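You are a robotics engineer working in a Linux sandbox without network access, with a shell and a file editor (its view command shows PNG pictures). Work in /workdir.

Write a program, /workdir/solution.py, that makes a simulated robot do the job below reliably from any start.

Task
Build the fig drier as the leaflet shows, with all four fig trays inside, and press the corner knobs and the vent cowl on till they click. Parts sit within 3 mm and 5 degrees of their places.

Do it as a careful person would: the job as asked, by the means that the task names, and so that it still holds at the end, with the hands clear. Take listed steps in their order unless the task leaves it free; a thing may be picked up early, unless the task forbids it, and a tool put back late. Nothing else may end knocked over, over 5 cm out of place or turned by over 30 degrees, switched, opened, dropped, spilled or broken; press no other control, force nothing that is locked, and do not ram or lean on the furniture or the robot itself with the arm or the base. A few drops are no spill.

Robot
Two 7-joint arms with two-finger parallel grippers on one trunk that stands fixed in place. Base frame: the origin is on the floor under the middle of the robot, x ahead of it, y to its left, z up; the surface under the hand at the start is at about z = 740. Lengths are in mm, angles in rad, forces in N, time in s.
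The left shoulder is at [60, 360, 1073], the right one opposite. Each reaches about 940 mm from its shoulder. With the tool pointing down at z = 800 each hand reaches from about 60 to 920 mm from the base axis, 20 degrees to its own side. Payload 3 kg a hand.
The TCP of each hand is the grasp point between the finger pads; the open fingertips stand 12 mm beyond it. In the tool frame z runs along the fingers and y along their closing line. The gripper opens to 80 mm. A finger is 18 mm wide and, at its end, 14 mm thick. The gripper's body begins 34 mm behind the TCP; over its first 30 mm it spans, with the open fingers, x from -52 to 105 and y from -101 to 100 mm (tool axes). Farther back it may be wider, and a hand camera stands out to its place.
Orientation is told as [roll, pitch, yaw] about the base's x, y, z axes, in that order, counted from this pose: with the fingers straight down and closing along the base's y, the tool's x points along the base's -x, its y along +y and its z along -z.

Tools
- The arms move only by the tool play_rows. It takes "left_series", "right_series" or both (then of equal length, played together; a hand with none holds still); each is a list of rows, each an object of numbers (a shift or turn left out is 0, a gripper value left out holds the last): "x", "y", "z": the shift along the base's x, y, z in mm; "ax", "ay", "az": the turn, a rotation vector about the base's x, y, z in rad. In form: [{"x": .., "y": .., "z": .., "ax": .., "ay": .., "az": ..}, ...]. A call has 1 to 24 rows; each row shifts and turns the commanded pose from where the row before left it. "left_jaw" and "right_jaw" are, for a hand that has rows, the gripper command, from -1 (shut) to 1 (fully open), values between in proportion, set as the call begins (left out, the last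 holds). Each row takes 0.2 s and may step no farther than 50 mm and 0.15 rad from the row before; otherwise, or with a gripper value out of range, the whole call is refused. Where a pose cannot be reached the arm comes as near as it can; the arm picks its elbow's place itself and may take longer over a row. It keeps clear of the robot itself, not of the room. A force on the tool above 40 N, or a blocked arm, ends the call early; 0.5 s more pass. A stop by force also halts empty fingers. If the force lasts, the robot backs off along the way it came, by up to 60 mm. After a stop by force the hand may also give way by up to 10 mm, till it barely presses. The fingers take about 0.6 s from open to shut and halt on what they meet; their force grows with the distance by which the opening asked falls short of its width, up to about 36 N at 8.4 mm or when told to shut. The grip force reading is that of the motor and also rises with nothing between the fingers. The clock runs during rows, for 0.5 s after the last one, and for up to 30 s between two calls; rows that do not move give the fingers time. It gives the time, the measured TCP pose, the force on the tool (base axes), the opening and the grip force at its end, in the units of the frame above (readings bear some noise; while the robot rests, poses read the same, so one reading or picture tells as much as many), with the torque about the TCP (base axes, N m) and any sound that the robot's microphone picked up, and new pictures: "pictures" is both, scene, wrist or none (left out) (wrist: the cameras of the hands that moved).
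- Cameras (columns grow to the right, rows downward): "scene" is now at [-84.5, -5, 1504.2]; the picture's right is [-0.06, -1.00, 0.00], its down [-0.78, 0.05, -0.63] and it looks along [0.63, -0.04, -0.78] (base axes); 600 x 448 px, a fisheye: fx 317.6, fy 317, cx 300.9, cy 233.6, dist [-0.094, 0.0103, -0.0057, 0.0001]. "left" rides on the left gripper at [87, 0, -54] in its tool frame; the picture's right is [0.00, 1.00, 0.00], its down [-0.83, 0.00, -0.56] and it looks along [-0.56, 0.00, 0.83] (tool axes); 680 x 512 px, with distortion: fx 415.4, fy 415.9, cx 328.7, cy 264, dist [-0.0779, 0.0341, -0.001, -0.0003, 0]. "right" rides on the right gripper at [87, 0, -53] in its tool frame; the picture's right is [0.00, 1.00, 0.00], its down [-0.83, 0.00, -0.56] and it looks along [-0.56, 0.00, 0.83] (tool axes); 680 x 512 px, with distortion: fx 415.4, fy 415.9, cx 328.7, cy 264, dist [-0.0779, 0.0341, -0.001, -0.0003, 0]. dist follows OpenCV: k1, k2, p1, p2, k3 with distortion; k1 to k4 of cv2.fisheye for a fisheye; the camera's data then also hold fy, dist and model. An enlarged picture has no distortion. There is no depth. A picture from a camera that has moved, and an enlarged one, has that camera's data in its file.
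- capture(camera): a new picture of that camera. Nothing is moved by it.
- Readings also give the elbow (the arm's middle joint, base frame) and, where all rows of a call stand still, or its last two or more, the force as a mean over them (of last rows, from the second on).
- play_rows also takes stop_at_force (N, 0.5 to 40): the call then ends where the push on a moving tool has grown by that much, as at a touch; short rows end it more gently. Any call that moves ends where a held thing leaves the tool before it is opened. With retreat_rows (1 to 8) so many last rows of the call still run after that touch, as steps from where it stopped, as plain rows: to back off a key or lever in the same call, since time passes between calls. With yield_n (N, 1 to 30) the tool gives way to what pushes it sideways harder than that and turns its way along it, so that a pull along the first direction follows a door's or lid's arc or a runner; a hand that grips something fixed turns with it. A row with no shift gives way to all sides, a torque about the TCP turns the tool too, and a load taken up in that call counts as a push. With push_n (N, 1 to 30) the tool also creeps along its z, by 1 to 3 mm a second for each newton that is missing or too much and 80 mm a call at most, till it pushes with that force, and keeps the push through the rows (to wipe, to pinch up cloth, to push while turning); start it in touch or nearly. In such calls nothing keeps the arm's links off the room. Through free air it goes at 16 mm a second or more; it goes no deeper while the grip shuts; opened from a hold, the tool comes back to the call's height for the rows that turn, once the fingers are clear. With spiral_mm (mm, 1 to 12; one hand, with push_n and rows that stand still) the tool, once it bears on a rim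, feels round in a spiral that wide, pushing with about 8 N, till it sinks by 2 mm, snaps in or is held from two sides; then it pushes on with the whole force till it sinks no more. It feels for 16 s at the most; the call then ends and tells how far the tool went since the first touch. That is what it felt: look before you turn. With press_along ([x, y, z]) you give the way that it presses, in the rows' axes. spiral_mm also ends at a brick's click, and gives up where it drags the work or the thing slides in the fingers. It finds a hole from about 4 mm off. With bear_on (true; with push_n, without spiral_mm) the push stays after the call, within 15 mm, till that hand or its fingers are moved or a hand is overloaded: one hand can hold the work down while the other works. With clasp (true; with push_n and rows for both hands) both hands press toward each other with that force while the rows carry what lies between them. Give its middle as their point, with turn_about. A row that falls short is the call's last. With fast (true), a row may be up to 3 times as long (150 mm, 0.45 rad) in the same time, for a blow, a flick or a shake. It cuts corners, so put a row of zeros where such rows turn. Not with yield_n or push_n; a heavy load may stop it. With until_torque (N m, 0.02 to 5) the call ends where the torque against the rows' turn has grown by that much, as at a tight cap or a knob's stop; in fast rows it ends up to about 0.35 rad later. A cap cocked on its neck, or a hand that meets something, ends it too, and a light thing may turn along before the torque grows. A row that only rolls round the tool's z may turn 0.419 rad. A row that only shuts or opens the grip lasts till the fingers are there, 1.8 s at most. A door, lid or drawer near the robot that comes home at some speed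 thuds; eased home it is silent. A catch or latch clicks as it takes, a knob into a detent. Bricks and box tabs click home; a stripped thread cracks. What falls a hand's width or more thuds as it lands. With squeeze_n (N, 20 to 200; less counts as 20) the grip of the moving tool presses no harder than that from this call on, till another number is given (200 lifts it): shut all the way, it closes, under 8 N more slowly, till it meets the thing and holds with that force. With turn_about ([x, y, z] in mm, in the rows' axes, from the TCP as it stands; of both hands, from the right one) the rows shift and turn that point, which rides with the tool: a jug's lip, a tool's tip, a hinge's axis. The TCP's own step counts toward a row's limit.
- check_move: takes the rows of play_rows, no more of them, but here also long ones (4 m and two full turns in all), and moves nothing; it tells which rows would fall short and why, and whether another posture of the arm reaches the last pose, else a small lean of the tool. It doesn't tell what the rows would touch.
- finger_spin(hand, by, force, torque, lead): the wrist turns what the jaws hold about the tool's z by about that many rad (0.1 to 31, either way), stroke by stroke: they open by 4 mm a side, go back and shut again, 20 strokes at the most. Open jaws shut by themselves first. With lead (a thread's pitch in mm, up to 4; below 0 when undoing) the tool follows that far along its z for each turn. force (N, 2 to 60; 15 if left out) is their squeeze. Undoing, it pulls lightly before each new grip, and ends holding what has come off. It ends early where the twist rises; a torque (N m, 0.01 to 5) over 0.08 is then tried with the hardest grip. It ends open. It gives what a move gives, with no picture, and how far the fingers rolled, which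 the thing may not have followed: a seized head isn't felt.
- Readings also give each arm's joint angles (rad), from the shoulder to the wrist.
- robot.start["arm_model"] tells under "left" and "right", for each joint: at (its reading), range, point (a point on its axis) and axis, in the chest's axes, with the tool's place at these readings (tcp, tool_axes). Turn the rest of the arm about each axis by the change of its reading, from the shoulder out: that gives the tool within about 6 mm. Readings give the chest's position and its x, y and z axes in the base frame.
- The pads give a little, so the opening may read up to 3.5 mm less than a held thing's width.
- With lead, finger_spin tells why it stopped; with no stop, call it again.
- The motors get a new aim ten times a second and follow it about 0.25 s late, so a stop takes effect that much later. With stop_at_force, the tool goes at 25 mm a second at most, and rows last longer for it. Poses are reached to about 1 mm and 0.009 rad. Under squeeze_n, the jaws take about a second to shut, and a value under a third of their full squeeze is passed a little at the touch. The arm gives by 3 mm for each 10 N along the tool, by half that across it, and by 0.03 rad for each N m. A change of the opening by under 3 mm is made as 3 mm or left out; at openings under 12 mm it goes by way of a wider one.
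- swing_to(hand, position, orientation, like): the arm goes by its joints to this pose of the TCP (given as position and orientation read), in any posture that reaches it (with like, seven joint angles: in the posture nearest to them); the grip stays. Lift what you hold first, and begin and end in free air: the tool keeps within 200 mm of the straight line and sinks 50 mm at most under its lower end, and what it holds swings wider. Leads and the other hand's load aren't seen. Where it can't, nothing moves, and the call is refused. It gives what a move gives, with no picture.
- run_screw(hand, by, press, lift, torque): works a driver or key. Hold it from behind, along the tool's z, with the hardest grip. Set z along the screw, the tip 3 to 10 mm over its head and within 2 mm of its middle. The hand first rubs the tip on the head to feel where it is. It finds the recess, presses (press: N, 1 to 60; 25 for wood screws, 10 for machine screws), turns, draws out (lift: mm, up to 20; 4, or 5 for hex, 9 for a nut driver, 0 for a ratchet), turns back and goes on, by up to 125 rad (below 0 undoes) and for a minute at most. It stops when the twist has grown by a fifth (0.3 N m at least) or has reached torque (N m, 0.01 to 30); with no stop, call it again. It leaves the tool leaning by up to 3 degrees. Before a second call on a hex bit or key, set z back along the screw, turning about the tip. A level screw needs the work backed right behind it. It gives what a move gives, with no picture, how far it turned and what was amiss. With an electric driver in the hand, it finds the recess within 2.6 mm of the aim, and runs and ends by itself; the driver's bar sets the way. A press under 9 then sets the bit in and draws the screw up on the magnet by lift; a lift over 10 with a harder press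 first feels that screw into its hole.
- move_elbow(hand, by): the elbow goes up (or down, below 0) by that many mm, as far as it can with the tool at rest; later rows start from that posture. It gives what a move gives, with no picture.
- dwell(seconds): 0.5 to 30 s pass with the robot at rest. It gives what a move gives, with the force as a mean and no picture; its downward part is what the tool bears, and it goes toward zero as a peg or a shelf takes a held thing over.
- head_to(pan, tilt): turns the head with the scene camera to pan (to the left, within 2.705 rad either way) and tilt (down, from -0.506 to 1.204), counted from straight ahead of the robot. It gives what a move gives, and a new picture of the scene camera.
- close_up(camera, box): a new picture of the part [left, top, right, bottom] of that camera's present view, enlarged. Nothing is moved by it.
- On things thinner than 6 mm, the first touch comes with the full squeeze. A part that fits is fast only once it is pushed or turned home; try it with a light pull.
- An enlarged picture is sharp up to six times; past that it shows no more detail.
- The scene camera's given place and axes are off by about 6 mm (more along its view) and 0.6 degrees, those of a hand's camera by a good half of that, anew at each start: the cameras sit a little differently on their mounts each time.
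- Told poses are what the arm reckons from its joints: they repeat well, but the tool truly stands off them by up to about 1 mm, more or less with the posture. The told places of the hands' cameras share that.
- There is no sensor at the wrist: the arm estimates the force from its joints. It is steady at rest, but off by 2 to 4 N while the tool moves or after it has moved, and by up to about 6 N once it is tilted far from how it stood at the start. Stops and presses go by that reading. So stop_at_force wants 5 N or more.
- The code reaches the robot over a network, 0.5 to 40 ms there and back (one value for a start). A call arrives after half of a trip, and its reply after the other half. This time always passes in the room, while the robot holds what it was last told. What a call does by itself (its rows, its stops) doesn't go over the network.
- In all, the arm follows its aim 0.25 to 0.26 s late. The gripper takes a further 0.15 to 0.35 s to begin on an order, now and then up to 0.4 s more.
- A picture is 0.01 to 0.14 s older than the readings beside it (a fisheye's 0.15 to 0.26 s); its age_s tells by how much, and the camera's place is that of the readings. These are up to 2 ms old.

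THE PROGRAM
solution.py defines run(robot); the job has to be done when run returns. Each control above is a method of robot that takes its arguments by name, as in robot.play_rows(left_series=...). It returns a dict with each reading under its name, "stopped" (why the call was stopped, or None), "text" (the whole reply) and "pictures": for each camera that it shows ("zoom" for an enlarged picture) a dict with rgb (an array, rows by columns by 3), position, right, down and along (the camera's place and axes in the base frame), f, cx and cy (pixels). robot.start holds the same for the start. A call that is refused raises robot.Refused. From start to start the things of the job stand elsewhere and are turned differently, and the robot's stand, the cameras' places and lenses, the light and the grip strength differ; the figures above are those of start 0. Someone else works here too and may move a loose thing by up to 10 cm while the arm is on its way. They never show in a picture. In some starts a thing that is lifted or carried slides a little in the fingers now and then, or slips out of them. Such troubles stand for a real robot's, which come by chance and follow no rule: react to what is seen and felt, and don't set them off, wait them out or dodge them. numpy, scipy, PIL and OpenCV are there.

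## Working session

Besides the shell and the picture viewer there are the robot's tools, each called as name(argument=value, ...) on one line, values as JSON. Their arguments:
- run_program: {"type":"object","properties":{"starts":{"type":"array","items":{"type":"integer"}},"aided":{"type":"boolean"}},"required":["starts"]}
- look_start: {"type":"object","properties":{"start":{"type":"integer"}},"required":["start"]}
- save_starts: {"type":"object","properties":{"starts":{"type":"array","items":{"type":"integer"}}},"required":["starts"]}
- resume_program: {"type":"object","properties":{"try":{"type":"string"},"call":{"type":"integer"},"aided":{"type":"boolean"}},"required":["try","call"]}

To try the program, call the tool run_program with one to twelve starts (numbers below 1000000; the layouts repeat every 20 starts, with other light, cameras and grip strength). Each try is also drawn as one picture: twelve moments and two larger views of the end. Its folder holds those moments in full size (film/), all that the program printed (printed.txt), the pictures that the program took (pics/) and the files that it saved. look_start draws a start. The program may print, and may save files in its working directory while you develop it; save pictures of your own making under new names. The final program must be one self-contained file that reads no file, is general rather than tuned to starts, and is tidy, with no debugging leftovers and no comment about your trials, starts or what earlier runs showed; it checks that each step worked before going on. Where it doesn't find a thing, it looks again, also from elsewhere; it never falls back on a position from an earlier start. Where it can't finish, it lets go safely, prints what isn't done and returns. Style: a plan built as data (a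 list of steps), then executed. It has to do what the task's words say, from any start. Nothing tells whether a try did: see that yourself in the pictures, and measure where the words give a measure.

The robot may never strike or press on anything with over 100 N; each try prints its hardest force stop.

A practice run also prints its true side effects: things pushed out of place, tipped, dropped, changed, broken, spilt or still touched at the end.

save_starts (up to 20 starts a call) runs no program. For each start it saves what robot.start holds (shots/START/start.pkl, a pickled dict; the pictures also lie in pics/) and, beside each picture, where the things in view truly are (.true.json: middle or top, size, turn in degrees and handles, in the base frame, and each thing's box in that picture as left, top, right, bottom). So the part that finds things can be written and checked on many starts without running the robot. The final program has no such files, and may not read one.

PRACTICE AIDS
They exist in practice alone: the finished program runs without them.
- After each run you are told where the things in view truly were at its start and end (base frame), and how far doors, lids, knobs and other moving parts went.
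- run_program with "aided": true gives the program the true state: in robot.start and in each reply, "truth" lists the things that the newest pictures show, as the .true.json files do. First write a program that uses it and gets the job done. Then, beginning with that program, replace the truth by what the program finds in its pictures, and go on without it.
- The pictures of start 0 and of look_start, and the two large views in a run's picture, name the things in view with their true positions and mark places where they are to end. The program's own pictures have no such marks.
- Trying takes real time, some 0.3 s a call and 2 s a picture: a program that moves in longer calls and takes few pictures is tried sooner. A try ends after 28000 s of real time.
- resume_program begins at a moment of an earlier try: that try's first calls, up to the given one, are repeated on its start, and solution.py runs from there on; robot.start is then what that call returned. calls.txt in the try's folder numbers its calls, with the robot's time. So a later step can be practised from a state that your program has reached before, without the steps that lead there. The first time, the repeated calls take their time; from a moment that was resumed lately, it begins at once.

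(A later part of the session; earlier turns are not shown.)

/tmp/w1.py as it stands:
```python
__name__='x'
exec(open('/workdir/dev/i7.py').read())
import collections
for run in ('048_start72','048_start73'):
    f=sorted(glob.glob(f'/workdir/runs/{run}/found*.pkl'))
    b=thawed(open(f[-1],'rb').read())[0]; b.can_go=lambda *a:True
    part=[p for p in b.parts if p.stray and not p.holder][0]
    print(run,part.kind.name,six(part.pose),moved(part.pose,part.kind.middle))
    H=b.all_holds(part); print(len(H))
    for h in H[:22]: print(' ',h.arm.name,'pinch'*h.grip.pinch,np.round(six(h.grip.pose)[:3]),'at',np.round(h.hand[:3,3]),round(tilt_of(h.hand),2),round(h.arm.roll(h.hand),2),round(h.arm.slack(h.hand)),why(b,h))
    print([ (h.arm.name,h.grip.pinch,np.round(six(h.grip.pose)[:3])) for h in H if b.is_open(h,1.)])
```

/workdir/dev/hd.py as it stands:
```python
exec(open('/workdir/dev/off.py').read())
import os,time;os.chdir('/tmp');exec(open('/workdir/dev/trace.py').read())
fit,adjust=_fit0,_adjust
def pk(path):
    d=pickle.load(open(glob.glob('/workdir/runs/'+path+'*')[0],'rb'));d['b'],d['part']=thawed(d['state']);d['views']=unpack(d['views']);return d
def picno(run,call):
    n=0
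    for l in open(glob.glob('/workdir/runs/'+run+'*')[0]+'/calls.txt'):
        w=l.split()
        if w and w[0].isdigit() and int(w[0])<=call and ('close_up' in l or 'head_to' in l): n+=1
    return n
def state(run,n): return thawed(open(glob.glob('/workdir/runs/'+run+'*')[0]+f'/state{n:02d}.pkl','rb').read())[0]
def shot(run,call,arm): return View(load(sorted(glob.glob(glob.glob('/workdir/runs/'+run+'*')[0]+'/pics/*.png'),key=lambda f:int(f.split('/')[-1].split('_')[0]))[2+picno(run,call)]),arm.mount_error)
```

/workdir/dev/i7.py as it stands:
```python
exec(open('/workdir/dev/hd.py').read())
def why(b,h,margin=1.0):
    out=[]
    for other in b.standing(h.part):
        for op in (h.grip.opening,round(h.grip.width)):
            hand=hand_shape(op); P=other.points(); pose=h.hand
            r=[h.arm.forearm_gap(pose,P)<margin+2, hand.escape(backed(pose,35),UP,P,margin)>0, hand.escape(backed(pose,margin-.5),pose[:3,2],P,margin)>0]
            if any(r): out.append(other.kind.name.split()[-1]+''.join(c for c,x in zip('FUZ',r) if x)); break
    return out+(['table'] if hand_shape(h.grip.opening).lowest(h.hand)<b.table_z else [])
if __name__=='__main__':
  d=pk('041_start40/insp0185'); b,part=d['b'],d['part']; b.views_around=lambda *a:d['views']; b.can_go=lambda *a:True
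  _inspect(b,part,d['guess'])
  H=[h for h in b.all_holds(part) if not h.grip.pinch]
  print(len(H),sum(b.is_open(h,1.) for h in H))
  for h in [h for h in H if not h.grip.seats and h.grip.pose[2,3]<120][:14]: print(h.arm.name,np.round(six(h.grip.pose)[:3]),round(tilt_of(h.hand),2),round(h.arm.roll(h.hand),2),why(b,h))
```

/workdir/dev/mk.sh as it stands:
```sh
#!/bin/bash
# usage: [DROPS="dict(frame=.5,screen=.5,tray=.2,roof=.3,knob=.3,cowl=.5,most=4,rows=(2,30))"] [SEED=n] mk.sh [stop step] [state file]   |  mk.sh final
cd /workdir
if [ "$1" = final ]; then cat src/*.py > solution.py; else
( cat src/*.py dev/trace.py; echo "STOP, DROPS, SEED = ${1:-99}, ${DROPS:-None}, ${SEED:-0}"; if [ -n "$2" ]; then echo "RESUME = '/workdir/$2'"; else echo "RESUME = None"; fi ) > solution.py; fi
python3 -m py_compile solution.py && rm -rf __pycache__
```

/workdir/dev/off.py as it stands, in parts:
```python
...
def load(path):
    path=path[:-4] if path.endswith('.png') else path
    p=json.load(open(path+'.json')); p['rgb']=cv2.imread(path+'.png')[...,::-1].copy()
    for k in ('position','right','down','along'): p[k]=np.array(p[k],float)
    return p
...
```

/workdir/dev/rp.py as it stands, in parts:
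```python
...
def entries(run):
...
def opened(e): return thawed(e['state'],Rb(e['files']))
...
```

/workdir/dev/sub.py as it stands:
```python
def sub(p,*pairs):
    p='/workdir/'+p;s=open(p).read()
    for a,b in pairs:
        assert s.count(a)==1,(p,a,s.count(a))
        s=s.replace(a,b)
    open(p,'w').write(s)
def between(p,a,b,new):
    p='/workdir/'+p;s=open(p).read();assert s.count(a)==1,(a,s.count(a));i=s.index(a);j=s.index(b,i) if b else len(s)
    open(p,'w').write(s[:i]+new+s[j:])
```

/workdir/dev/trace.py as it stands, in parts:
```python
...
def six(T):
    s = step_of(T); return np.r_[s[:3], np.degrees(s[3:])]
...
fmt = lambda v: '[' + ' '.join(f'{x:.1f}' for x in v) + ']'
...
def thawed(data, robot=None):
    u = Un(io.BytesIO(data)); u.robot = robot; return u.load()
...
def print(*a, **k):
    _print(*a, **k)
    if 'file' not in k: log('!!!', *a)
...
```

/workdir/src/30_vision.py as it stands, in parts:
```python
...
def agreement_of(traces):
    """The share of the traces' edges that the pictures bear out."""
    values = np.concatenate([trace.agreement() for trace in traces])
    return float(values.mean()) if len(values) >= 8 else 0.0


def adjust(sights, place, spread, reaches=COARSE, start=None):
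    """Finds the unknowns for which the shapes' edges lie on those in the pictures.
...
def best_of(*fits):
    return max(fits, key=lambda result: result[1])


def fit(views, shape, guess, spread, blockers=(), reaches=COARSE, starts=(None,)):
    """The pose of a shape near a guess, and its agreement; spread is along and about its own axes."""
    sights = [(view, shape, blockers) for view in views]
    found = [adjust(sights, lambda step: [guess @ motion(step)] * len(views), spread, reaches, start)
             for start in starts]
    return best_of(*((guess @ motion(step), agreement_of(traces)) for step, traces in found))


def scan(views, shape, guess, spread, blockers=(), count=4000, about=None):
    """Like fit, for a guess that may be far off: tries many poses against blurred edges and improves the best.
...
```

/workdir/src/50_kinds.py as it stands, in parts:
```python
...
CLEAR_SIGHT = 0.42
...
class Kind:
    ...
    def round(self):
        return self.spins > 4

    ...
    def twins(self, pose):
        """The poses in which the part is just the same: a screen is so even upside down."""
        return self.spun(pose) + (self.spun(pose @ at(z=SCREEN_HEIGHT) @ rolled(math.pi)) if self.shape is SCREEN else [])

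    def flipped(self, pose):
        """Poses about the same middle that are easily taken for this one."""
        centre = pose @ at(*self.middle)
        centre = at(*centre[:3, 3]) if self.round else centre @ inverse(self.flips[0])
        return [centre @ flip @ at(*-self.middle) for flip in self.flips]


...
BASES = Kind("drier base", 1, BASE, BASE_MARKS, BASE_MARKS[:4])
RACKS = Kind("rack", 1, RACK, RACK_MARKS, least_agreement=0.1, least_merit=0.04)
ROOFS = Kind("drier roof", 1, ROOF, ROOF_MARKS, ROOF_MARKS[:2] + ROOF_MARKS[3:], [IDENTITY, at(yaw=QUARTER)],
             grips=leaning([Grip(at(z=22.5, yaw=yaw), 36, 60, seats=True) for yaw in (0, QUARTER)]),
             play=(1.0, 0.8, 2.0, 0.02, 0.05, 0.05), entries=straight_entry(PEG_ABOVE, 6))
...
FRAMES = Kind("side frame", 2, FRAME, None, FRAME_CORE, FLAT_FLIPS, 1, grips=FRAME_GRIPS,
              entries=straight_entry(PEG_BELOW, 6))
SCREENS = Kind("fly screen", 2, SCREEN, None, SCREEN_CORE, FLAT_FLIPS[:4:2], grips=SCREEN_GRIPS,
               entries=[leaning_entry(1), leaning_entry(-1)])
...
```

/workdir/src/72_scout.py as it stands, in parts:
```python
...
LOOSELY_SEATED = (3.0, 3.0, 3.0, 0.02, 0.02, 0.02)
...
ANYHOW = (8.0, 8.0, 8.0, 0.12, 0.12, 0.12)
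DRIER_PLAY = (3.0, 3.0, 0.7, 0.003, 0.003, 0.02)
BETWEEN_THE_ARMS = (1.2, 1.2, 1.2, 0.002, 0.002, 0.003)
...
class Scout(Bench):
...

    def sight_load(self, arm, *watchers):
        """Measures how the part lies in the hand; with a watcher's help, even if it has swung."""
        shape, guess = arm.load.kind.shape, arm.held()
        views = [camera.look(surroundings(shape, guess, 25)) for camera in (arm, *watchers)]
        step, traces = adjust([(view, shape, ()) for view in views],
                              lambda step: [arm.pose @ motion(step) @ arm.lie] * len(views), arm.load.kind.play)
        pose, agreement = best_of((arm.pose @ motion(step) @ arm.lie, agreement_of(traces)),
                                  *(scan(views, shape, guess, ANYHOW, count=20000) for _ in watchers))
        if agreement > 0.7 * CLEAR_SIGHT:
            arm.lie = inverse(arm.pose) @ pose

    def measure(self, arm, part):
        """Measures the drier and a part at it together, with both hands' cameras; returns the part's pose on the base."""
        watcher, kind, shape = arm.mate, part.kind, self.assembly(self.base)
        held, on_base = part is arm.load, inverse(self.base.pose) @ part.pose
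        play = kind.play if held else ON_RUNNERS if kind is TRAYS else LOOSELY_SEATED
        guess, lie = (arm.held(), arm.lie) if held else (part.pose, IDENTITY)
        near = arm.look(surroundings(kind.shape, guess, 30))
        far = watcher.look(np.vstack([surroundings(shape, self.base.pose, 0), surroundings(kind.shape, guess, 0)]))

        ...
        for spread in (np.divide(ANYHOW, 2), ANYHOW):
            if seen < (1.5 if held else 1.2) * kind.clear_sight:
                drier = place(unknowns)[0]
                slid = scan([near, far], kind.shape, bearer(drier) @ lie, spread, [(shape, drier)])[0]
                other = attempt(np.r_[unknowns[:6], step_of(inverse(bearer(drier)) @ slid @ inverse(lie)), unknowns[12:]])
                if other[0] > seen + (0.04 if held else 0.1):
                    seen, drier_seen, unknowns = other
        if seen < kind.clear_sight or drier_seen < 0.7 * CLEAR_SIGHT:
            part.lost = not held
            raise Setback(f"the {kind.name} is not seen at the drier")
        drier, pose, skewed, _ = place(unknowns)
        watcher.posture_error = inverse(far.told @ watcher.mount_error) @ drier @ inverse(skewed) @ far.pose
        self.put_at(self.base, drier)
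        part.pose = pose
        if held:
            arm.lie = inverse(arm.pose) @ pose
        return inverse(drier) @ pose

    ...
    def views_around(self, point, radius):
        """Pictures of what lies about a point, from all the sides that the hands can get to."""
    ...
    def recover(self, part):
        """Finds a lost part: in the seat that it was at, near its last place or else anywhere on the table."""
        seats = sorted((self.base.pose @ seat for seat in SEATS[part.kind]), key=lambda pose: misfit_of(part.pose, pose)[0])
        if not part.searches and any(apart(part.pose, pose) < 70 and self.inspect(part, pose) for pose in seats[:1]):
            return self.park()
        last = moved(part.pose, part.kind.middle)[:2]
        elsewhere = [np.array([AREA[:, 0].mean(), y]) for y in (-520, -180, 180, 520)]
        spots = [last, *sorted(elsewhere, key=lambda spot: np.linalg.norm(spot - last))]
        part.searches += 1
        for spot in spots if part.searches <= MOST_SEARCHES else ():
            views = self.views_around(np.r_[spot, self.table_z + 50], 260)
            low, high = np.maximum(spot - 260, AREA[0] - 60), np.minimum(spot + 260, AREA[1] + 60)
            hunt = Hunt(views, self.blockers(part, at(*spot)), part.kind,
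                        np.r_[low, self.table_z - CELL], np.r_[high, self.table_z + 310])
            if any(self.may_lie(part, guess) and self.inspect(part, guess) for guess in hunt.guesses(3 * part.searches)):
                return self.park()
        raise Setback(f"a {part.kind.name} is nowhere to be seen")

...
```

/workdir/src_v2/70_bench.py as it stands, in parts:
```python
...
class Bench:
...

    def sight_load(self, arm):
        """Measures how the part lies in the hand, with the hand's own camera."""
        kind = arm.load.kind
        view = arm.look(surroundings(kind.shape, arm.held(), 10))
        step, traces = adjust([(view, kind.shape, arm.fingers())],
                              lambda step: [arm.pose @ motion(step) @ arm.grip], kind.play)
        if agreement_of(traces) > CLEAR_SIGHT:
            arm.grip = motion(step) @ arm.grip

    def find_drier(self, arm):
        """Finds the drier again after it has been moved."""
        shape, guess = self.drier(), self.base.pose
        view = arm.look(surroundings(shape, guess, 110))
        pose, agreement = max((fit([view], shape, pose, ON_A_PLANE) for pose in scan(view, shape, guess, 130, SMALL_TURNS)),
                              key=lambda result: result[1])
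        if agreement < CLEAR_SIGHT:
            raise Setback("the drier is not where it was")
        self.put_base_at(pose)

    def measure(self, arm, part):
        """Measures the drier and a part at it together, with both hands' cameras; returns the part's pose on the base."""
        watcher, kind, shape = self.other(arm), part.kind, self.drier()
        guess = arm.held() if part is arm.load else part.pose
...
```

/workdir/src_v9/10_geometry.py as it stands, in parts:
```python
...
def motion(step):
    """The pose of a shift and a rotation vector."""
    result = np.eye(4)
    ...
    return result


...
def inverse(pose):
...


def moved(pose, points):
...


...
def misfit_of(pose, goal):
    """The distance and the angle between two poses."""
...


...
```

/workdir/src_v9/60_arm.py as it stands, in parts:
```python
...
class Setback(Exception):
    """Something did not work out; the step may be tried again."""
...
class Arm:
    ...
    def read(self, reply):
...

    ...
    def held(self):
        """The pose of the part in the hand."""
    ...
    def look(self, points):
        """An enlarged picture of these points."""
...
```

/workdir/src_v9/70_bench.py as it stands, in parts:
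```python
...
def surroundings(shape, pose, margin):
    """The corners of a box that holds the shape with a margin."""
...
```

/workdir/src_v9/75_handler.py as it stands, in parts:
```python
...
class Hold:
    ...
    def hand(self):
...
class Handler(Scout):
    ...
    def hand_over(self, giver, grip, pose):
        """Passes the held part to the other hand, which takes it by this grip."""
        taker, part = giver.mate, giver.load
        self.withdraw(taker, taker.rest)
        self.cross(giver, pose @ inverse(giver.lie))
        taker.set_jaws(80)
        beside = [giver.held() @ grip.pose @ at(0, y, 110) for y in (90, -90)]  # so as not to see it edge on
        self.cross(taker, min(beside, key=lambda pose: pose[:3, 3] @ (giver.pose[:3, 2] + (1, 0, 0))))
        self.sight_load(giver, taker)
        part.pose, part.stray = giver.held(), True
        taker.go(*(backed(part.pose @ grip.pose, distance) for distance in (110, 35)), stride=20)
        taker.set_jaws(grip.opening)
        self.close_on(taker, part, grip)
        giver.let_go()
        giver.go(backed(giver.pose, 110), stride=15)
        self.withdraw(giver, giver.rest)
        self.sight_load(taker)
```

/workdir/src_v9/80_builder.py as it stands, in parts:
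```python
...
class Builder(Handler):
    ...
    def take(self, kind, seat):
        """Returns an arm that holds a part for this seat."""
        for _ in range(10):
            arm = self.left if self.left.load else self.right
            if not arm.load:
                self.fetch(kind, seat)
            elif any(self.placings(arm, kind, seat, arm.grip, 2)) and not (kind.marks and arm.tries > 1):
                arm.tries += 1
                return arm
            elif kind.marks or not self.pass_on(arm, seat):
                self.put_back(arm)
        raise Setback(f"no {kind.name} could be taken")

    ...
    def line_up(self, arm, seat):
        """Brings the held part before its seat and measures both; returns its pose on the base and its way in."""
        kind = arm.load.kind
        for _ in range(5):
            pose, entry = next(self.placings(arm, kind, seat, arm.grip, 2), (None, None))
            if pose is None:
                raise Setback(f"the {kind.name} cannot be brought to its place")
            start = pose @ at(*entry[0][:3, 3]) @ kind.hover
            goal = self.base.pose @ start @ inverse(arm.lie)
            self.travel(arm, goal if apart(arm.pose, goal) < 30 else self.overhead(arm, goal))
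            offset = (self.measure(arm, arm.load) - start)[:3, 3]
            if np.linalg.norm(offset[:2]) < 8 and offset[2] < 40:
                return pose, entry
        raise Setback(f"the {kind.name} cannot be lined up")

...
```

```bash
cd /workdir && sed -i "s/H\[:22\]/H[:40]/; s/for run in ('048_start72','048_start73')/for run in ('048_start72',)/" /tmp/w1.py && python3 /tmp/w1.py | cut -c1-150; python3 - <<'E'
__name__='x'
exec(open('/workdir/dev/i7.py').read())
b=thawed(open(sorted(glob.glob('/workdir/runs/048_start72/found*.pkl'))[-1],'rb').read())[0]
for p in b.parts:
    if p.kind in (FRAMES,SCREENS,BASES,RACKS,ROOFS): print(p.kind.name,six(p.pose))
E
```

```text
048_start72 side frame [763.08 -72.44 762.56  44.19  68.04 -63.53] [ 786.36 -140.96  773.79]
40
  right pinch [-16.   0. 135.] at [ 806. -192.  810.] 0.26 -0.68 26 ['screenZ', 'screenZ']
  right pinch [-16.   0. 135.] at [ 806. -192.  810.] 0.26 2.46 26 ['screenZ', 'screenZ']
  right pinch [-16. -68.  70.] at [ 721. -154.  800.] 0.26 -2.33 93 ['frameUZ']
  right pinch [-16. -68.  70.] at [ 721. -154.  800.] 0.26 0.81 93 ['screenZ']
  left pinch [-16. -68.  30.] at [ 708. -117.  790.] 0.26 0.17 26 ['frameUZ']
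  right pinch [-16. -68. 110.] at [ 734. -190.  809.] 0.26 -2.28 95 ['frameZ', 'screenZ']
  right pinch [-16. -68. 110.] at [ 734. -190.  809.] 0.26 0.86 95 ['screenZ', 'screenZ']
  right pinch [-16. -68.  30.] at [ 708. -117.  790.] 0.26 0.75 90 ['frameUZ']
  right pinch [-16. -68.  30.] at [ 708. -117.  790.] 0.26 -2.39 90 ['frameUZ']
  right pinch [-16.  -3. 135.] at [ 804. -193.  811.] 0.27 -0.66 69 ['screenZ', 'screenUZ']
  right  [  0. -68. 156.] at [ 749. -237.  806.] 1.13 0.87 27 ['rackUZ', 'screenUZ', 'screenZ', 'table']
  right pinch [-16. -68.  73.] at [ 722. -156.  801.] 0.09 -2.34 95 ['frameUZ']
  right pinch [-16. -68.  73.] at [ 722. -156.  801.] 0.09 0.8 95 ['screenUZ']
  right pinch [-16.  -3. 135.] at [ 804. -193.  811.] 0.27 2.48 69 ['screenZ', 'screenUZ']
  right  [  0. -68. 157.] at [ 749. -237.  806.] 1.03 0.88 33 ['rackUZ', 'screenUZ', 'screenZ', 'table']
  right pinch [-16. -68. 113.] at [ 735. -193.  811.] 0.09 -2.28 94 ['screenUZ']
  right pinch [-16. -68. 113.] at [ 735. -193.  811.] 0.09 0.86 94 ['screenUZ', 'screenUZ']
  left pinch [-16. -68.  67.] at [ 720. -151.  800.] 0.45 0.21 23 ['frameUZ']
  right pinch [-16. -68.  33.] at [ 709. -119.  792.] 0.09 0.75 94 ['frameUZ']
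  right pinch [-16. -68.  33.] at [ 709. -119.  792.] 0.09 -2.39 94 ['frameUZ']
  right pinch [-16. -68.  67.] at [ 720. -151.  800.] 0.45 -2.33 89 ['frameUZ']
  right pinch [-16. -68.  67.] at [ 720. -151.  800.] 0.45 0.81 89 ['frameUZ']
  right  [  0. -68. 158.] at [ 749. -238.  806.] 0.93 0.88 40 ['rackZ', 'screenUZ', 'screenZ']
  left pinch [-16. -68.  27.] at [ 707. -114.  791.] 0.45 0.18 52 ['frameUZ']
  right pinch [-16. -68. 107.] at [ 733. -188.  810.] 0.45 -2.27 93 ['frameUZ']
  right pinch [-16. -68. 107.] at [ 733. -188.  810.] 0.45 0.87 93 ['screenZ']
  right pinch [-16. -68.  27.] at [ 707. -114.  791.] 0.45 0.76 83 ['frameUZ']
  right  [  0. -68. 158.] at [ 749. -238.  806.] 0.83 0.89 47 ['rackZ', 'screenUZ', 'screenZ']
  right pinch [-17.  -6. 135.] at [ 801. -194.  812.] 0.4 -0.63 105 ['screenZ', 'screenUZ']
  right pinch [-17. -68.  76.] at [ 723. -158.  802.] 0.18 -2.34 93 ['frameZ']
  right pinch [-17. -68.  76.] at [ 723. -158.  802.] 0.18 0.8 93 ['screenUZ']
  right pinch [-17. -68. 116.] at [ 736. -195.  812.] 0.18 -2.29 90 ['screenUZ']
  right pinch [-17. -68. 116.] at [ 736. -195.  812.] 0.18 0.86 90 ['screenUZ', 'screenUZ']
  right pinch [-17. -68.  36.] at [ 710. -122.  793.] 0.18 -2.4 95 ['frameUZ']
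  left pinch [-17. -68.  64.] at [ 719. -148.  800.] 0.65 0.21 44 ['frameFUZ']
  right pinch [-17. -68.  64.] at [ 719. -148.  800.] 0.65 0.82 82 ['frameFUZ']
  left pinch [-17. -68.  24.] at [ 706. -112.  790.] 0.65 0.19 72 ['baseZ', 'frameUZ']
  right pinch [-17. -68. 104.] at [ 732. -185.  809.] 0.65 0.87 89 ['frameFUZ']
  left pinch [-17. -68. 104.] at [ 732. -185.  809.] 0.65 0.24 16 ['frameFUZ']
  right pinch [-17. -68.  24.] at [ 706. -112.  790.] 0.65 0.76 74 ['frameUZ']
[]
drier roof [ 625.41 -242.7   740.41    0.      0.     85.87]
drier base [625.64  32.18 740.42  -0.06  -0.21  88.59]
rack [ 835.41 -252.78  739.65    0.02   -0.24   90.32]
side frame [623.53 -51.83 758.27  -0.06  -0.21  88.59]
side frame [763.08 -72.44 762.56  44.19  68.04 -63.53]
fly screen [ 835.54 -277.8   744.58    0.02   -0.24   90.32]
fly screen [ 835.26 -227.8   744.72    0.02   -0.24   90.32]
```

```bash
cd /workdir && python3 - <<'E'
exec(open('dev/sub.py').read())
between('src/72_scout.py','    def sight_load(self, arm, *watchers):','    def measure(self, arm, part):','''    def sight_load(self, arm):
        """Measures how the part lies in the hand."""
        shape, view = arm.load.kind.shape, arm.look(surroundings(arm.load.kind.shape, arm.held(), 25))
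        step, traces = adjust([(view, shape, ())], lambda step: [arm.pose @ motion(step) @ arm.lie], arm.load.kind.play)
        if agreement_of(traces) > 0.7 * CLEAR_SIGHT:
            arm.lie = motion(step) @ arm.lie

    def examine_load(self, arm):
        """The same with the other hand's help, for a part that may have swung or been taken the wrong way round."""
        kind, guess = arm.load.kind, arm.held()
        views = [camera.look(surroundings(kind.shape, guess, 40)) for camera in (arm, arm.mate)]
        pose, agreement = best_of(fit(views, kind.shape, guess, LOOSELY_SEATED), scan(views, kind.shape, guess, ANYHOW))
        pose, agreement = best_of((pose, agreement + 0.05), *(scan(views, kind.shape, start, SWUNG, (), 20000, arm.pose)
                                                              for start in kind.flipped(guess)))
        if agreement > CLEAR_SIGHT:
            arm.lie, arm.load.stray = inverse(arm.pose) @ pose, False
            if (misfit_of(pose, guess) > (45, 0.3)).any():
                arm.grip, arm.lie = min(itertools.product(kind.grips, kind.twins(arm.lie)),
                                        key=lambda pair: misfit_of(inverse(pair[1]), pair[0].pose) @ (1, 100))
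                raise Setback(f"the {kind.name} lies otherwise in the hand than it seemed to")

''')
sub('src/72_scout.py',
('''DRIER_PLAY =''','''SWUNG = (5.0, 5.0, 5.0, 0.2, 0.2, 0.2)
DRIER_PLAY ='''),
('''            part.lost = not held
''','''            part.lost, part.stray = not held, True
'''))
sub('src/75_handler.py',("self.sight_load(giver, taker)","self.examine_load(giver)"))
sub('src/80_builder.py',
('''            offset = (self.measure(arm, arm.load) - start)[:3, 3]
''','''            if arm.load.stray and not kind.marks:
                self.examine_load(arm)
            offset = (self.measure(arm, arm.load) - start)[:3, 3]
'''),
("not (kind.marks and arm.tries > 1):","arm.tries < (2 if kind.marks else 4):"))
E
cat > dev/e1.py <<'E'
# examine_load on saved line_up measurements
exec(open('/workdir/dev/rp.py').read())
import sys
for run in sys.argv[1:]:
    seen=0
    for e in entries(run):
        if e['tag'][0]!='line_up' or e['tag'][1] not in ('FRAME','SCREEN') or len(e['files'])!=2: continue
        b,arm,part=opened(e)
        if not part.stray or seen>3: continue
        seen+=1
        g=arm.held(); t=time.time(); F=[]
        def sc(*a,**k): r=_sc(*a,**k); F.append(r[1]); return r
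        _sc=globals().get('_sc',scan); scan=sc
        try: b.examine_load(arm); msg=''
        except Setback as s: msg=str(s)+' grip %d'%part.kind.grips.index(arm.grip)
        T=[x for x in e['truth'] or [] if x['name']==part.kind.name]; c=moved(arm.held(),part.kind.middle)
        T=min(T,key=lambda x:np.linalg.norm(np.array(x['centre'])-c))
        print(run,e['calls'],part.kind.name,fmt(100*np.array(F)),'d',fmt(six(inverse(g)@arm.held())),'mid',fmt(c),T['centre'],T['tilt'],f'{time.time()-t:.0f}s',msg,flush=True)
E
python3 dev/e1.py 048_start78 048_start79 048_start74 048_start75 048_start76 2>&1 | cut -c1-250 | head -30
```

```text
048_start78 175 side frame [53.3 53.0 51.9 27.3 36.5 39.3 35.8 24.2 30.6] d [-0.8 0.0 -0.7 0.2 -0.8 0.3] mid [731.4 38.8 870.0] [730.0, 39.0, 871.0] 0 11s 
048_start78 233 fly screen [64.9 64.9 45.8] d [-1.2 -0.0 2.0 -0.0 0.6 -0.6] mid [653.4 -27.1 1011.4] [652.0, -26.0, 1011.0] 1 3s 
048_start78 477 fly screen [59.6 57.0 77.8] d [3.4 -63.7 62.8 1.2 -126.9 -127.0] mid [645.9 107.0 1005.1] [644.0, 105.0, 1005.0] 90 3s the fly screen lies otherwise in the hand than it seemed to grip 68
048_start78 488 fly screen [59.1 70.1 43.6] d [1.7 -0.3 -0.6 0.2 -0.8 0.0] mid [653.4 105.7 988.5] [644.0, 102.0, 980.0] 89 3s 
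048_start79 425 side frame [32.6 52.2 34.7 27.3 29.3 33.8 28.5 26.5 32.8] d [46.4 6.3 2.8 -0.7 -11.2 13.7] mid [662.1 -99.0 871.9] [664.0, -99.0, 872.0] 11 10s the side frame lies otherwise in the hand than it seemed to grip 182
048_start79 428 side frame [31.7 67.3 34.0 29.6 26.8 35.2 31.1 27.7 24.9] d [46.6 6.4 2.7 -0.6 -11.3 13.7] mid [661.6 -99.5 861.6] [664.0, -100.0, 862.0] 11 10s the side frame lies otherwise in the hand than it seemed to grip 182
048_start79 431 side frame [32.8 56.0 31.1 28.0 29.1 44.5 37.0 27.1 23.9] d [46.1 6.1 2.7 -0.7 -11.2 13.8] mid [661.1 -99.3 861.0] [663.0, -99.0, 861.0] 11 10s the side frame lies otherwise in the hand than it seemed to grip 182
048_start79 434 side frame [30.2 62.4 40.6 30.5 25.5 48.6 39.7 28.4 29.2] d [46.2 6.1 2.9 -0.8 -11.3 13.8] mid [662.6 -99.3 862.1] [665.0, -100.0, 862.0] 11 10s the side frame lies otherwise in the hand than it seemed to grip 182
048_start74 137 side frame [60.8 60.6 24.0 24.7 21.8 50.5 24.5 24.0 21.6] d [-2.0 -2.7 -2.0 -0.6 0.3 0.7] mid [697.2 41.5 868.5] [697.0, 43.0, 867.0] 1 11s 
048_start74 245 side frame [66.3 65.8 33.1 22.7 27.1 47.5 33.4 26.1 22.0] d [1.5 -0.1 1.9 -0.2 -0.5 0.5] mid [720.6 14.5 871.0] [720.0, 16.0, 871.0] 1 10s 
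048_start74 1353 fly screen [67.5 66.8 46.9] d [2.4 -0.4 1.9 -0.2 -0.3 -0.2] mid [639.8 80.6 1014.7] [639.0, 83.0, 1014.0] 1 3s 
048_start75 190 side frame [72.5 71.6 24.7 30.4 36.3 60.8 35.8 28.4 28.0] d [0.1 -2.4 0.4 -0.4 -0.2 0.6] mid [776.7 -28.9 868.7] [775.0, -28.0, 868.0] 0 10s 
048_start75 275 side frame [75.0 75.0 30.2 28.2 34.6 64.0 27.5 30.7 29.8] d [-0.5 -0.8 0.0 -0.0 0.4 0.0] mid [617.9 106.5 869.3] [616.0, 108.0, 871.0] 0 10s 
048_start75 288 side frame [80.3 80.0 45.1 36.0 26.2 63.4 33.0 24.1 29.9] d [0.5 0.1 -0.4 0.0 -0.1 0.1] mid [620.0 106.4 858.3] [618.0, 108.0, 860.0] 0 10s 
048_start75 339 fly screen [61.3 64.1 41.7] d [2.0 -2.9 5.0 -0.2 -0.1 -0.3] mid [692.7 24.3 1013.5] [690.0, 26.0, 1013.0] 0 3s 
048_start76 220 fly screen [59.9 60.3 51.4] d [-9.4 -3.4 -1.6 -1.2 3.4 -0.2] mid [632.0 5.6 1007.8] [632.0, 11.0, 1010.0] 1 3s 
048_start76 447 fly screen [61.5 62.1 55.4] d [-0.7 0.0 1.0 -0.7 -0.4 0.0] mid [618.0 141.6 1013.0] [617.0, 142.0, 1014.0] 1 3s 
```

```bash
cd /workdir && python3 - <<'E'
exec(open('dev/sub.py').read())
between('src/72_scout.py','    def sight_load(self, arm):','    def measure(self, arm, part):','''    def fit_load(self, arm, views):
        """The held part's pose and its agreement, if it has slid no more than a little."""
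        step, traces = adjust([(view, arm.load.kind.shape, ()) for view in views],
                              lambda step: [arm.pose @ motion(step) @ arm.lie] * len(views), arm.load.kind.play)
        return arm.pose @ motion(step) @ arm.lie, agreement_of(traces)

    def sight_load(self, arm):
        """Measures how the part lies in the hand."""
        pose, agreement = self.fit_load(arm, [arm.look(surroundings(arm.load.kind.shape, arm.held(), 25))])
        if agreement > 0.7 * CLEAR_SIGHT:
            arm.lie = inverse(arm.pose) @ pose

    def examine_load(self, arm):
        """The same with the other hand's help, for a part that may have swung or been taken the wrong way round."""
        kind, guess = arm.load.kind, arm.held()
        views = [camera.look(surroundings(kind.shape, guess, 35)) for camera in (arm, arm.mate)]
        pose, agreement = self.fit_load(arm, views)
        pose, agreement = best_of((pose, agreement + 0.03), scan(views, kind.shape, guess, SWUNG, (), 30000, arm.pose),
                                  *(scan(views, kind.shape, start, ANYHOW, (), 20000) for start in kind.flipped(guess)))
        if agreement > CLEAR_SIGHT:
            arm.lie, arm.load.stray = inverse(arm.pose) @ pose, False
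            if (misfit_of(pose, guess) > (45, 0.3)).any():
                arm.grip, arm.lie = min(itertools.product(kind.grips, kind.twins(arm.lie)),
                                        key=lambda pair: misfit_of(inverse(pair[1]), pair[0].pose) @ (1, 100))
                raise Setback(f"the {kind.name} lies otherwise in the hand than it seemed to")

''')
E
sed -i 's/        _sc=globals/        def fl(*a): r=_fl(*a); F.append(r[1]); return r\n        _fl=globals().get("_fl",Scout.fit_load); Scout.fit_load=fl\n        _sc=globals/' dev/e1.py
python3 dev/e1.py 048_start78 048_start79 048_start74 048_start75 048_start76 046_start6{4,5,6,7,8,9} 046_start7{0,1} 2>&1 | cut -c1-210 | head -50
```

```text
048_start78 175 side frame [53.1 53.2 53.1 47.0 26.7 30.2 42.8 37.0 26.1 37.9] d [-0.8 0.0 -0.7 0.2 -0.7 0.3] mid [731.4 38.8 870.0] [730.0, 39.0, 871.0] 0 11s 
048_start78 233 fly screen [65.3 65.1 64.9 41.5] d [-1.2 -0.0 2.0 -0.0 0.6 -0.6] mid [653.4 -27.1 1011.4] [652.0, -26.0, 1011.0] 1 3s 
048_start78 477 fly screen [48.6 40.8 48.4 82.7] d [3.4 -63.8 63.0 1.1 -127.0 -126.9] mid [646.0 106.9 1005.2] [644.0, 105.0, 1005.0] 90 4s the fly screen lies otherwise in the hand than it seemed to grip 68
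048_start78 488 fly screen [65.4 70.2 60.8 78.2] d [-1.6 -62.7 60.5 -1.2 -125.9 -128.1] mid [645.7 103.6 980.8] [644.0, 102.0, 980.0] 89 3s the fly screen lies otherwise in the hand than it seemed to grip 100
048_start79 425 side frame [32.7 66.3 34.6 29.1 27.2 22.2 33.1 33.4 31.3 25.0] d [46.5 6.4 2.9 -0.7 -11.2 13.6] mid [661.9 -99.0 872.0] [664.0, -99.0, 872.0] 11 10s the side frame lies otherwise in the hand tha
048_start79 428 side frame [32.9 58.6 28.0 34.8 25.4 22.4 31.8 35.9 25.4 30.6] d [46.4 6.2 2.6 -0.6 -11.3 13.8] mid [661.7 -99.6 861.5] [664.0, -100.0, 862.0] 11 11s the side frame lies otherwise in the hand th
048_start79 431 side frame [32.4 55.3 38.1 27.8 26.2 26.4 37.4 36.5 26.4 25.8] d [46.1 6.1 2.7 -0.7 -11.2 13.8] mid [661.1 -99.3 861.0] [663.0, -99.0, 861.0] 11 10s the side frame lies otherwise in the hand tha
048_start79 434 side frame [30.7 50.6 31.2 27.0 27.8 24.2 31.4 32.3 25.6 24.5] d [46.0 5.8 2.9 -0.8 -11.2 14.0] mid [662.8 -99.4 862.1] [665.0, -100.0, 862.0] 11 11s the side frame lies otherwise in the hand th
048_start74 137 side frame [60.3 60.8 60.4 22.0 29.1 24.1 50.3 22.1 24.8 19.9] d [-2.0 -2.7 -2.0 -0.6 0.3 0.7] mid [697.2 41.5 868.5] [697.0, 43.0, 867.0] 1 12s 
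048_start74 245 side frame [66.0 66.3 66.0 47.0 23.2 27.5 47.7 31.6 24.6 23.6] d [1.5 -0.1 1.9 -0.2 -0.5 0.5] mid [720.6 14.5 871.0] [720.0, 16.0, 871.0] 1 11s 
048_start74 1353 fly screen [67.1 66.6 67.1 49.5] d [2.3 -0.4 1.9 -0.2 -0.3 -0.2] mid [639.8 80.6 1014.7] [639.0, 83.0, 1014.0] 1 4s 
048_start75 190 side frame [71.9 71.5 71.9 32.6 32.2 27.7 41.3 32.1 29.8 28.3] d [0.1 -2.4 0.4 -0.4 -0.2 0.6] mid [776.7 -28.9 868.8] [775.0, -28.0, 868.0] 0 11s 
048_start75 275 side frame [75.0 74.6 75.0 26.7 33.2 28.7 64.4 27.6 29.3 31.1] d [-0.6 -0.8 0.0 -0.0 0.4 0.0] mid [617.9 106.6 869.3] [616.0, 108.0, 871.0] 0 11s 
048_start75 288 side frame [79.3 79.8 79.0 37.3 39.6 29.3 63.1 30.6 22.5 28.0] d [0.5 0.1 -0.4 0.0 -0.1 0.0] mid [620.0 106.4 858.3] [618.0, 108.0, 860.0] 0 10s 
048_start75 339 fly screen [52.9 61.2 61.6 37.2] d [1.9 -2.8 5.0 -0.2 -0.0 -0.3] mid [692.7 24.3 1013.5] [690.0, 26.0, 1013.0] 0 4s 
048_start76 220 fly screen [59.0 52.5 49.1 55.6] d [-4.3 -1.3 1.1 -0.3 1.1 -0.7] mid [630.9 7.9 1010.6] [632.0, 11.0, 1010.0] 1 4s 
048_start76 447 fly screen [61.5 60.4 56.6 59.2] d [-0.5 -0.2 0.9 -0.7 -0.4 0.2] mid [618.2 141.8 1012.9] [617.0, 142.0, 1014.0] 1 4s 
Traceback (most recent call last):
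  File "/workdir/dev/e1.py", line 6, in <module>
    for e in entries(run):
             ~~~~~~~^^^^^
  File "<string>", line 5, in entries
FileNotFoundError: [Errno 2] No such file or directory: '/workdir/runs/046_start64/measures.pkl'
```

```bash
cd /workdir && python3 - <<'E'
exec(open('dev/sub.py').read())
between('src/72_scout.py','''        pose, agreement = self.fit_load(arm, views)
''','''        if agreement > CLEAR_SIGHT:
            arm.lie, arm.load.stray''','''        found = [self.fit_load(arm, views), scan(views, kind.shape, guess, SWUNG, (), 30000, arm.pose)]
        found += [scan(views, kind.shape, start, ANYHOW, (), 20000) for start in kind.flipped(guess)]
        pose, agreement = max(found, key=lambda result: result[1] - 0.07 * min(1.0, 4 * misfit_of(result[0], guess)[1]))
''')
sub('src/72_scout.py',('''            views = self.views_around(np.r_[spot, self.table_z + 50], 260)
''','''            views = self.views_around(np.r_[spot, self.table_z + 50], 260)
            if len(views) < 2:
                continue
'''))
E
ls runs/048_start78/{found,lost}* runs/048_start79/{found,lost}* runs/048_start73/{found,lost}* runs/048_start77/{found,lost}*; grep -n "inspect" runs/048_start73/log.txt | cut -c1-160 | head -20; dev/mk.sh 8 runs/048_start79/found0411.pkl
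```

```text
runs/048_start73/found0114.pkl
runs/048_start73/found0140.pkl
runs/048_start73/found0478.pkl
runs/048_start73/found0735.pkl
runs/048_start73/found0760.pkl
runs/048_start73/found0785.pkl
runs/048_start73/found0810.pkl
runs/048_start73/found0835.pkl
runs/048_start73/found0860.pkl
runs/048_start73/found0885.pkl
runs/048_start73/found0910.pkl
runs/048_start73/found0935.pkl
runs/048_start73/lost0098.pkl
runs/048_start73/lost0125.pkl
runs/048_start73/lost0240.pkl
runs/048_start73/lost0448.pkl
runs/048_start73/lost0710.pkl
runs/048_start73/lost0735.pkl
runs/048_start73/lost0760.pkl
runs/048_start73/lost0785.pkl
runs/048_start73/lost0810.pkl
runs/048_start73/lost0835.pkl
runs/048_start73/lost0860.pkl
runs/048_start73/lost0885.pkl
runs/048_start73/lost0910.pkl
runs/048_start77/found0205.pkl
runs/048_start77/found0285.pkl
runs/048_start77/lost0126.pkl
runs/048_start77/lost0252.pkl
runs/048_start77/lost0371.pkl
runs/048_start77/lost0585.pkl
runs/048_start78/found0165.pkl
runs/048_start78/found0221.pkl
runs/048_start78/found0445.pkl
runs/048_start78/lost0150.pkl
runs/048_start78/lost0203.pkl
runs/048_start78/lost0418.pkl
runs/048_start79/found0411.pkl
runs/048_start79/lost0093.pkl
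runs/048_start79/lost0352.pkl
155:112   views inspect 3 from call 106 [839.9 -289.8 833.8]
156:112 !!! inspect side frame True q [61.2 60.2 39.5 36.7] mid [834.1 -283.4 832.6] tilt 0 true [835.0, -283.0] z748.0 yaw-90.0 tilt0 26s
180:138   views inspect 3 from call 132 [835.1 -294.2 843.0]
181:138 !!! inspect side frame True q [59.6 59.4 45.5 37.3] mid [833.2 -283.8 832.8] tilt 0 true [835.0, -284.0] z748.0 yaw-90.0 tilt0 23s
301:267   views inspect 7 from call 250 [624.3 -148.5 783.2]
302:267 !!! inspect fly screen False q [47.0 44.8 44.6 44.6] mid [631.5 -140.2 782.8] tilt 113 true [626.0, -148.0] z748.0 yaw95.0 tilt90 26s
312:283   views inspect 7 from call 267 [627.7 -178.1 769.7]
313:283 !!! inspect fly screen False q [41.2 39.2 38.2 35.6] mid [632.5 -152.6 777.3] tilt 67 true [626.0, -148.0] z748.0 yaw95.0 tilt90 27s
323:299   views inspect 7 from call 283 [602.2 -174.8 827.2]
324:299 !!! inspect fly screen False q [27.0 27.0 25.3 25.3] mid [595.8 -179.7 813.9] tilt 135 true [626.0, -148.0] z748.0 yaw95.0 tilt90 26s
340:324   views inspect 7 from call 307 [622.9 -149.5 782.4]
341:324 !!! inspect fly screen False q [44.1 38.9 37.5 33.3] mid [624.9 -147.2 779.0] tilt 89 true [626.0, -148.0] z748.0 yaw95.0 tilt90 31s
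352:341   views inspect 7 from call 324 [591.6 -169.3 827.7]
353:341 !!! inspect fly screen False q [25.2 22.5 22.4 21.5] mid [574.3 -172.2 834.2] tilt 37 true [626.0, -148.0] z748.0 yaw95.0 tilt90 24s
364:358   views inspect 7 from call 341 [654.5 -172.5 827.1]
365:358 !!! inspect fly screen False q [23.8 21.1 20.0 18.5] mid [664.8 -184.0 830.9] tilt 143 true [626.0, -148.0] z748.0 yaw95.0 tilt90 24s
379:378   views inspect 4 from call 367 [726.3 -19.8 943.9]
380:378 !!! inspect fly screen False q [19.2 18.8 18.6 18.4] mid [721.2 -12.4 969.1] tilt 71 true [626.0, -148.0] z748.0 yaw95.0 tilt90 16s
385:385   views inspect 3 from call 378 [838.1 -19.4 928.6]
386:385 !!! inspect fly screen False q [19.1 16.1 15.8 15.4] mid [859.2 -43.5 936.8] tilt 79 true [835.0, -180.0] z745.0 yaw0.0 tilt0 10s
```

resume_program(try="048_start79", call=411, aided=true)

```text
start 79: the program ran to its end; ended at 977 s after 57 calls; force stops 0; side effects: none; picture: runs/049_start79/film.png
truly, at the start (base frame, mm): drier base middle [669.0, -55.0, 749.0], turned -90.0 degrees; side frame middle [835.0, -236.0, 835.0], turned 90.0 degrees; side frame middle [835.0, -384.0, 835.0], turned -90.0 degrees; fly screen middle [835.0, -280.0, 815.0], turned 0.0 degrees; fly screen middle [835.0, -330.0, 815.0], turned 0.0 degrees; fig tray middle [645.0, 181.0, 749.0], turned -96.0 degrees; fig tray middle [625.0, 429.0, 749.0], turned 104.0 degrees; fig tray middle [841.0, 173.0, 749.0], turned -94.0 degrees; fig tray middle [868.0, 393.0, 749.0], turned -4.0 degrees; drier roof middle [634.0, -285.0, 752.0], turned -90.0 degrees; corner knob middle [597.0, -424.0, 750.0], turned 50.0 degrees; corner knob middle [522.0, -330.0, 750.0], turned -130.0 degrees;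 corner knob middle [718.0, -451.0, 750.0], turned -47.0 degrees; corner knob middle [657.0, -603.0, 750.0], turned 142.0 degrees; vent cowl middle [749.0, -552.0, 758.0], turned 58.0 degrees
truly, at the end (base frame, mm): drier base middle [669.0, -55.0, 749.0], turned -90.0 degrees; side frame middle [669.0, 22.0, 831.0], turned 90.0 degrees; side frame middle [670.0, -133.0, 831.0], turned -90.0 degrees; fly screen middle [835.0, -280.0, 815.0], turned 0.0 degrees; fly screen middle [835.0, -330.0, 815.0], turned 0.0 degrees; fig tray middle [645.0, 181.0, 749.0], turned -96.0 degrees; fig tray middle [625.0, 429.0, 749.0], turned 104.0 degrees; fig tray middle [841.0, 173.0, 749.0], turned -94.0 degrees; fig tray middle [870.0, 396.0, 749.0], turned -90.0 degrees; drier roof middle [634.0, -285.0, 752.0], turned -90.0 degrees; corner knob middle [597.0, -424.0, 750.0], turned 50.0 degrees; corner knob middle [522.0, -330.0, 750.0], turned -130.0 degrees; corner knob middle [718.0, -451.0, 750.0], turned -47.0 degrees; vent cowl middle [749.0, -552.0, 758.0], turned 58.0 degrees
peg the nearer side frame into the base: the side frame lies otherwise in the hand than it seemed to
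```

```bash
cd /workdir && dev/mk.sh 15 runs/048_start78/found0445.pkl
```

```text
(no output)
```

resume_program(try="048_start78", call=445, aided=true)

```text
start 78: the program ran to its end; ended at 1138 s after 242 calls; force stops 0; side effects: none; picture: runs/050_start78/film.png
truly, at the start (base frame, mm): drier base middle [793.0, 50.0, 749.0], turned 180.0 degrees; side frame middle [835.0, -136.0, 835.0], turned 90.0 degrees; side frame middle [835.0, -284.0, 835.0], turned -90.0 degrees; fly screen middle [835.0, -180.0, 815.0], turned 0.0 degrees; fly screen middle [835.0, -230.0, 815.0], turned 0.0 degrees; fig tray middle [600.0, 162.0, 749.0], turned -93.0 degrees; fig tray middle [637.0, 476.0, 749.0], turned 56.0 degrees; fig tray middle [835.0, 301.0, 749.0], turned -107.0 degrees; fig tray middle [824.0, 532.0, 749.0], turned -78.0 degrees; drier roof middle [640.0, -178.0, 752.0], turned -94.0 degrees; corner knob middle [565.0, -454.0, 750.0], turned 121.0 degrees; corner knob middle [631.0, -364.0, 750.0], turned -103.0 degrees; corner knob middle [884.0, -407.0, 750.0], turned -34.0 degrees; corner knob middle [626.0, -312.0, 750.0], turned 180.0 degrees; vent cowl middle [669.0, -435.0, 758.0], turned 109.0 degrees
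truly, at the end (base frame, mm): drier base middle [650.0, 39.0, 749.0], turned -180.0 degrees; side frame middle [555.0, 39.0, 837.0], turned -180.0 degrees; side frame middle [736.0, 40.0, 832.0], turned 0.0 degrees; fly screen middle [646.0, 107.0, 836.0], turned -179.0 degrees; fly screen middle [649.0, -27.0, 828.0], turned 0.0 degrees; fig tray middle [644.0, 42.0, 781.0], turned 0.0 degrees; fig tray middle [646.0, 41.0, 817.0], turned 0.0 degrees; fig tray middle [645.0, 39.0, 799.0], turned -180.0 degrees; fig tray middle [661.0, 41.0, 848.0], turned -179.0 degrees; drier roof middle [640.0, -178.0, 752.0], turned -94.0 degrees; corner knob middle [565.0, -454.0, 750.0], turned 121.0 degrees; corner knob middle [631.0, -364.0, 750.0], turned -103.0 degrees; corner knob middle [626.0, -312.0, 750.0], turned 180.0 degrees; vent cowl middle [669.0, -435.0, 758.0], turned 109.0 degrees
slide the front screen down: the fly screen does not go in
slide the front screen down: the fly screen is not seen at the drier
slide the front screen down: the fly screen lies otherwise in the hand than it seemed to
slide the front screen down: the fingers missed the fly screen
slide the front screen down: the fly screen lies otherwise in the hand than it seemed to
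```

```bash
cd /workdir && dev/mk.sh 15 runs/048_start73/found0735.pkl
```

```text
(no output)
```

resume_program(try="048_start73", call=735, aided=true)

```text
start 73: the program ran to its end; ended at 1419 s after 64 calls; force stops 0; side effects: none; picture: runs/051_start73/film.png
truly, at the start (base frame, mm): drier base middle [767.0, 49.0, 749.0], turned -86.0 degrees; side frame middle [835.0, -136.0, 835.0], turned 90.0 degrees; side frame middle [835.0, -284.0, 835.0], turned -90.0 degrees; fly screen middle [835.0, -180.0, 815.0], turned 0.0 degrees; fly screen middle [835.0, -230.0, 815.0], turned 0.0 degrees; fig tray middle [605.0, 268.0, 749.0], turned -80.0 degrees; fig tray middle [589.0, 481.0, 749.0], turned 91.0 degrees; fig tray middle [790.0, 266.0, 749.0], turned -83.0 degrees; fig tray middle [778.0, 494.0, 749.0], turned -59.0 degrees; drier roof middle [636.0, -235.0, 752.0], turned -91.0 degrees; corner knob middle [773.0, -377.0, 750.0], turned 41.0 degrees; corner knob middle [627.0, -5.0, 750.0], turned -96.0 degrees; corner knob middle [713.0, -489.0, 750.0], turned 144.0 degrees; corner knob middle [615.0, -486.0, 750.0], turned 115.0 degrees; vent cowl middle [652.0, -390.0, 758.0], turned -135.0 degrees
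truly, at the end (base frame, mm): drier base middle [638.0, 11.0, 749.0], turned -87.0 degrees; side frame middle [634.0, 89.0, 831.0], turned 93.0 degrees; side frame middle [642.0, -66.0, 831.0], turned -87.0 degrees; fly screen middle [571.0, 9.0, 828.0], turned 93.0 degrees; fly screen middle [704.0, 16.0, 828.0], turned 93.0 degrees; fig tray middle [639.0, 12.0, 783.0], turned -87.0 degrees; fig tray middle [638.0, 12.0, 879.0], turned -87.0 degrees; fig tray middle [639.0, 13.0, 815.0], turned -87.0 degrees; fig tray middle [638.0, 11.0, 847.0], turned -87.0 degrees; drier roof middle [637.0, -238.0, 752.0], turned -91.0 degrees; corner knob middle [578.0, -384.0, 750.0], turned -124.0 degrees; vent cowl middle [652.0, -390.0, 758.0], turned -135.0 degrees
```

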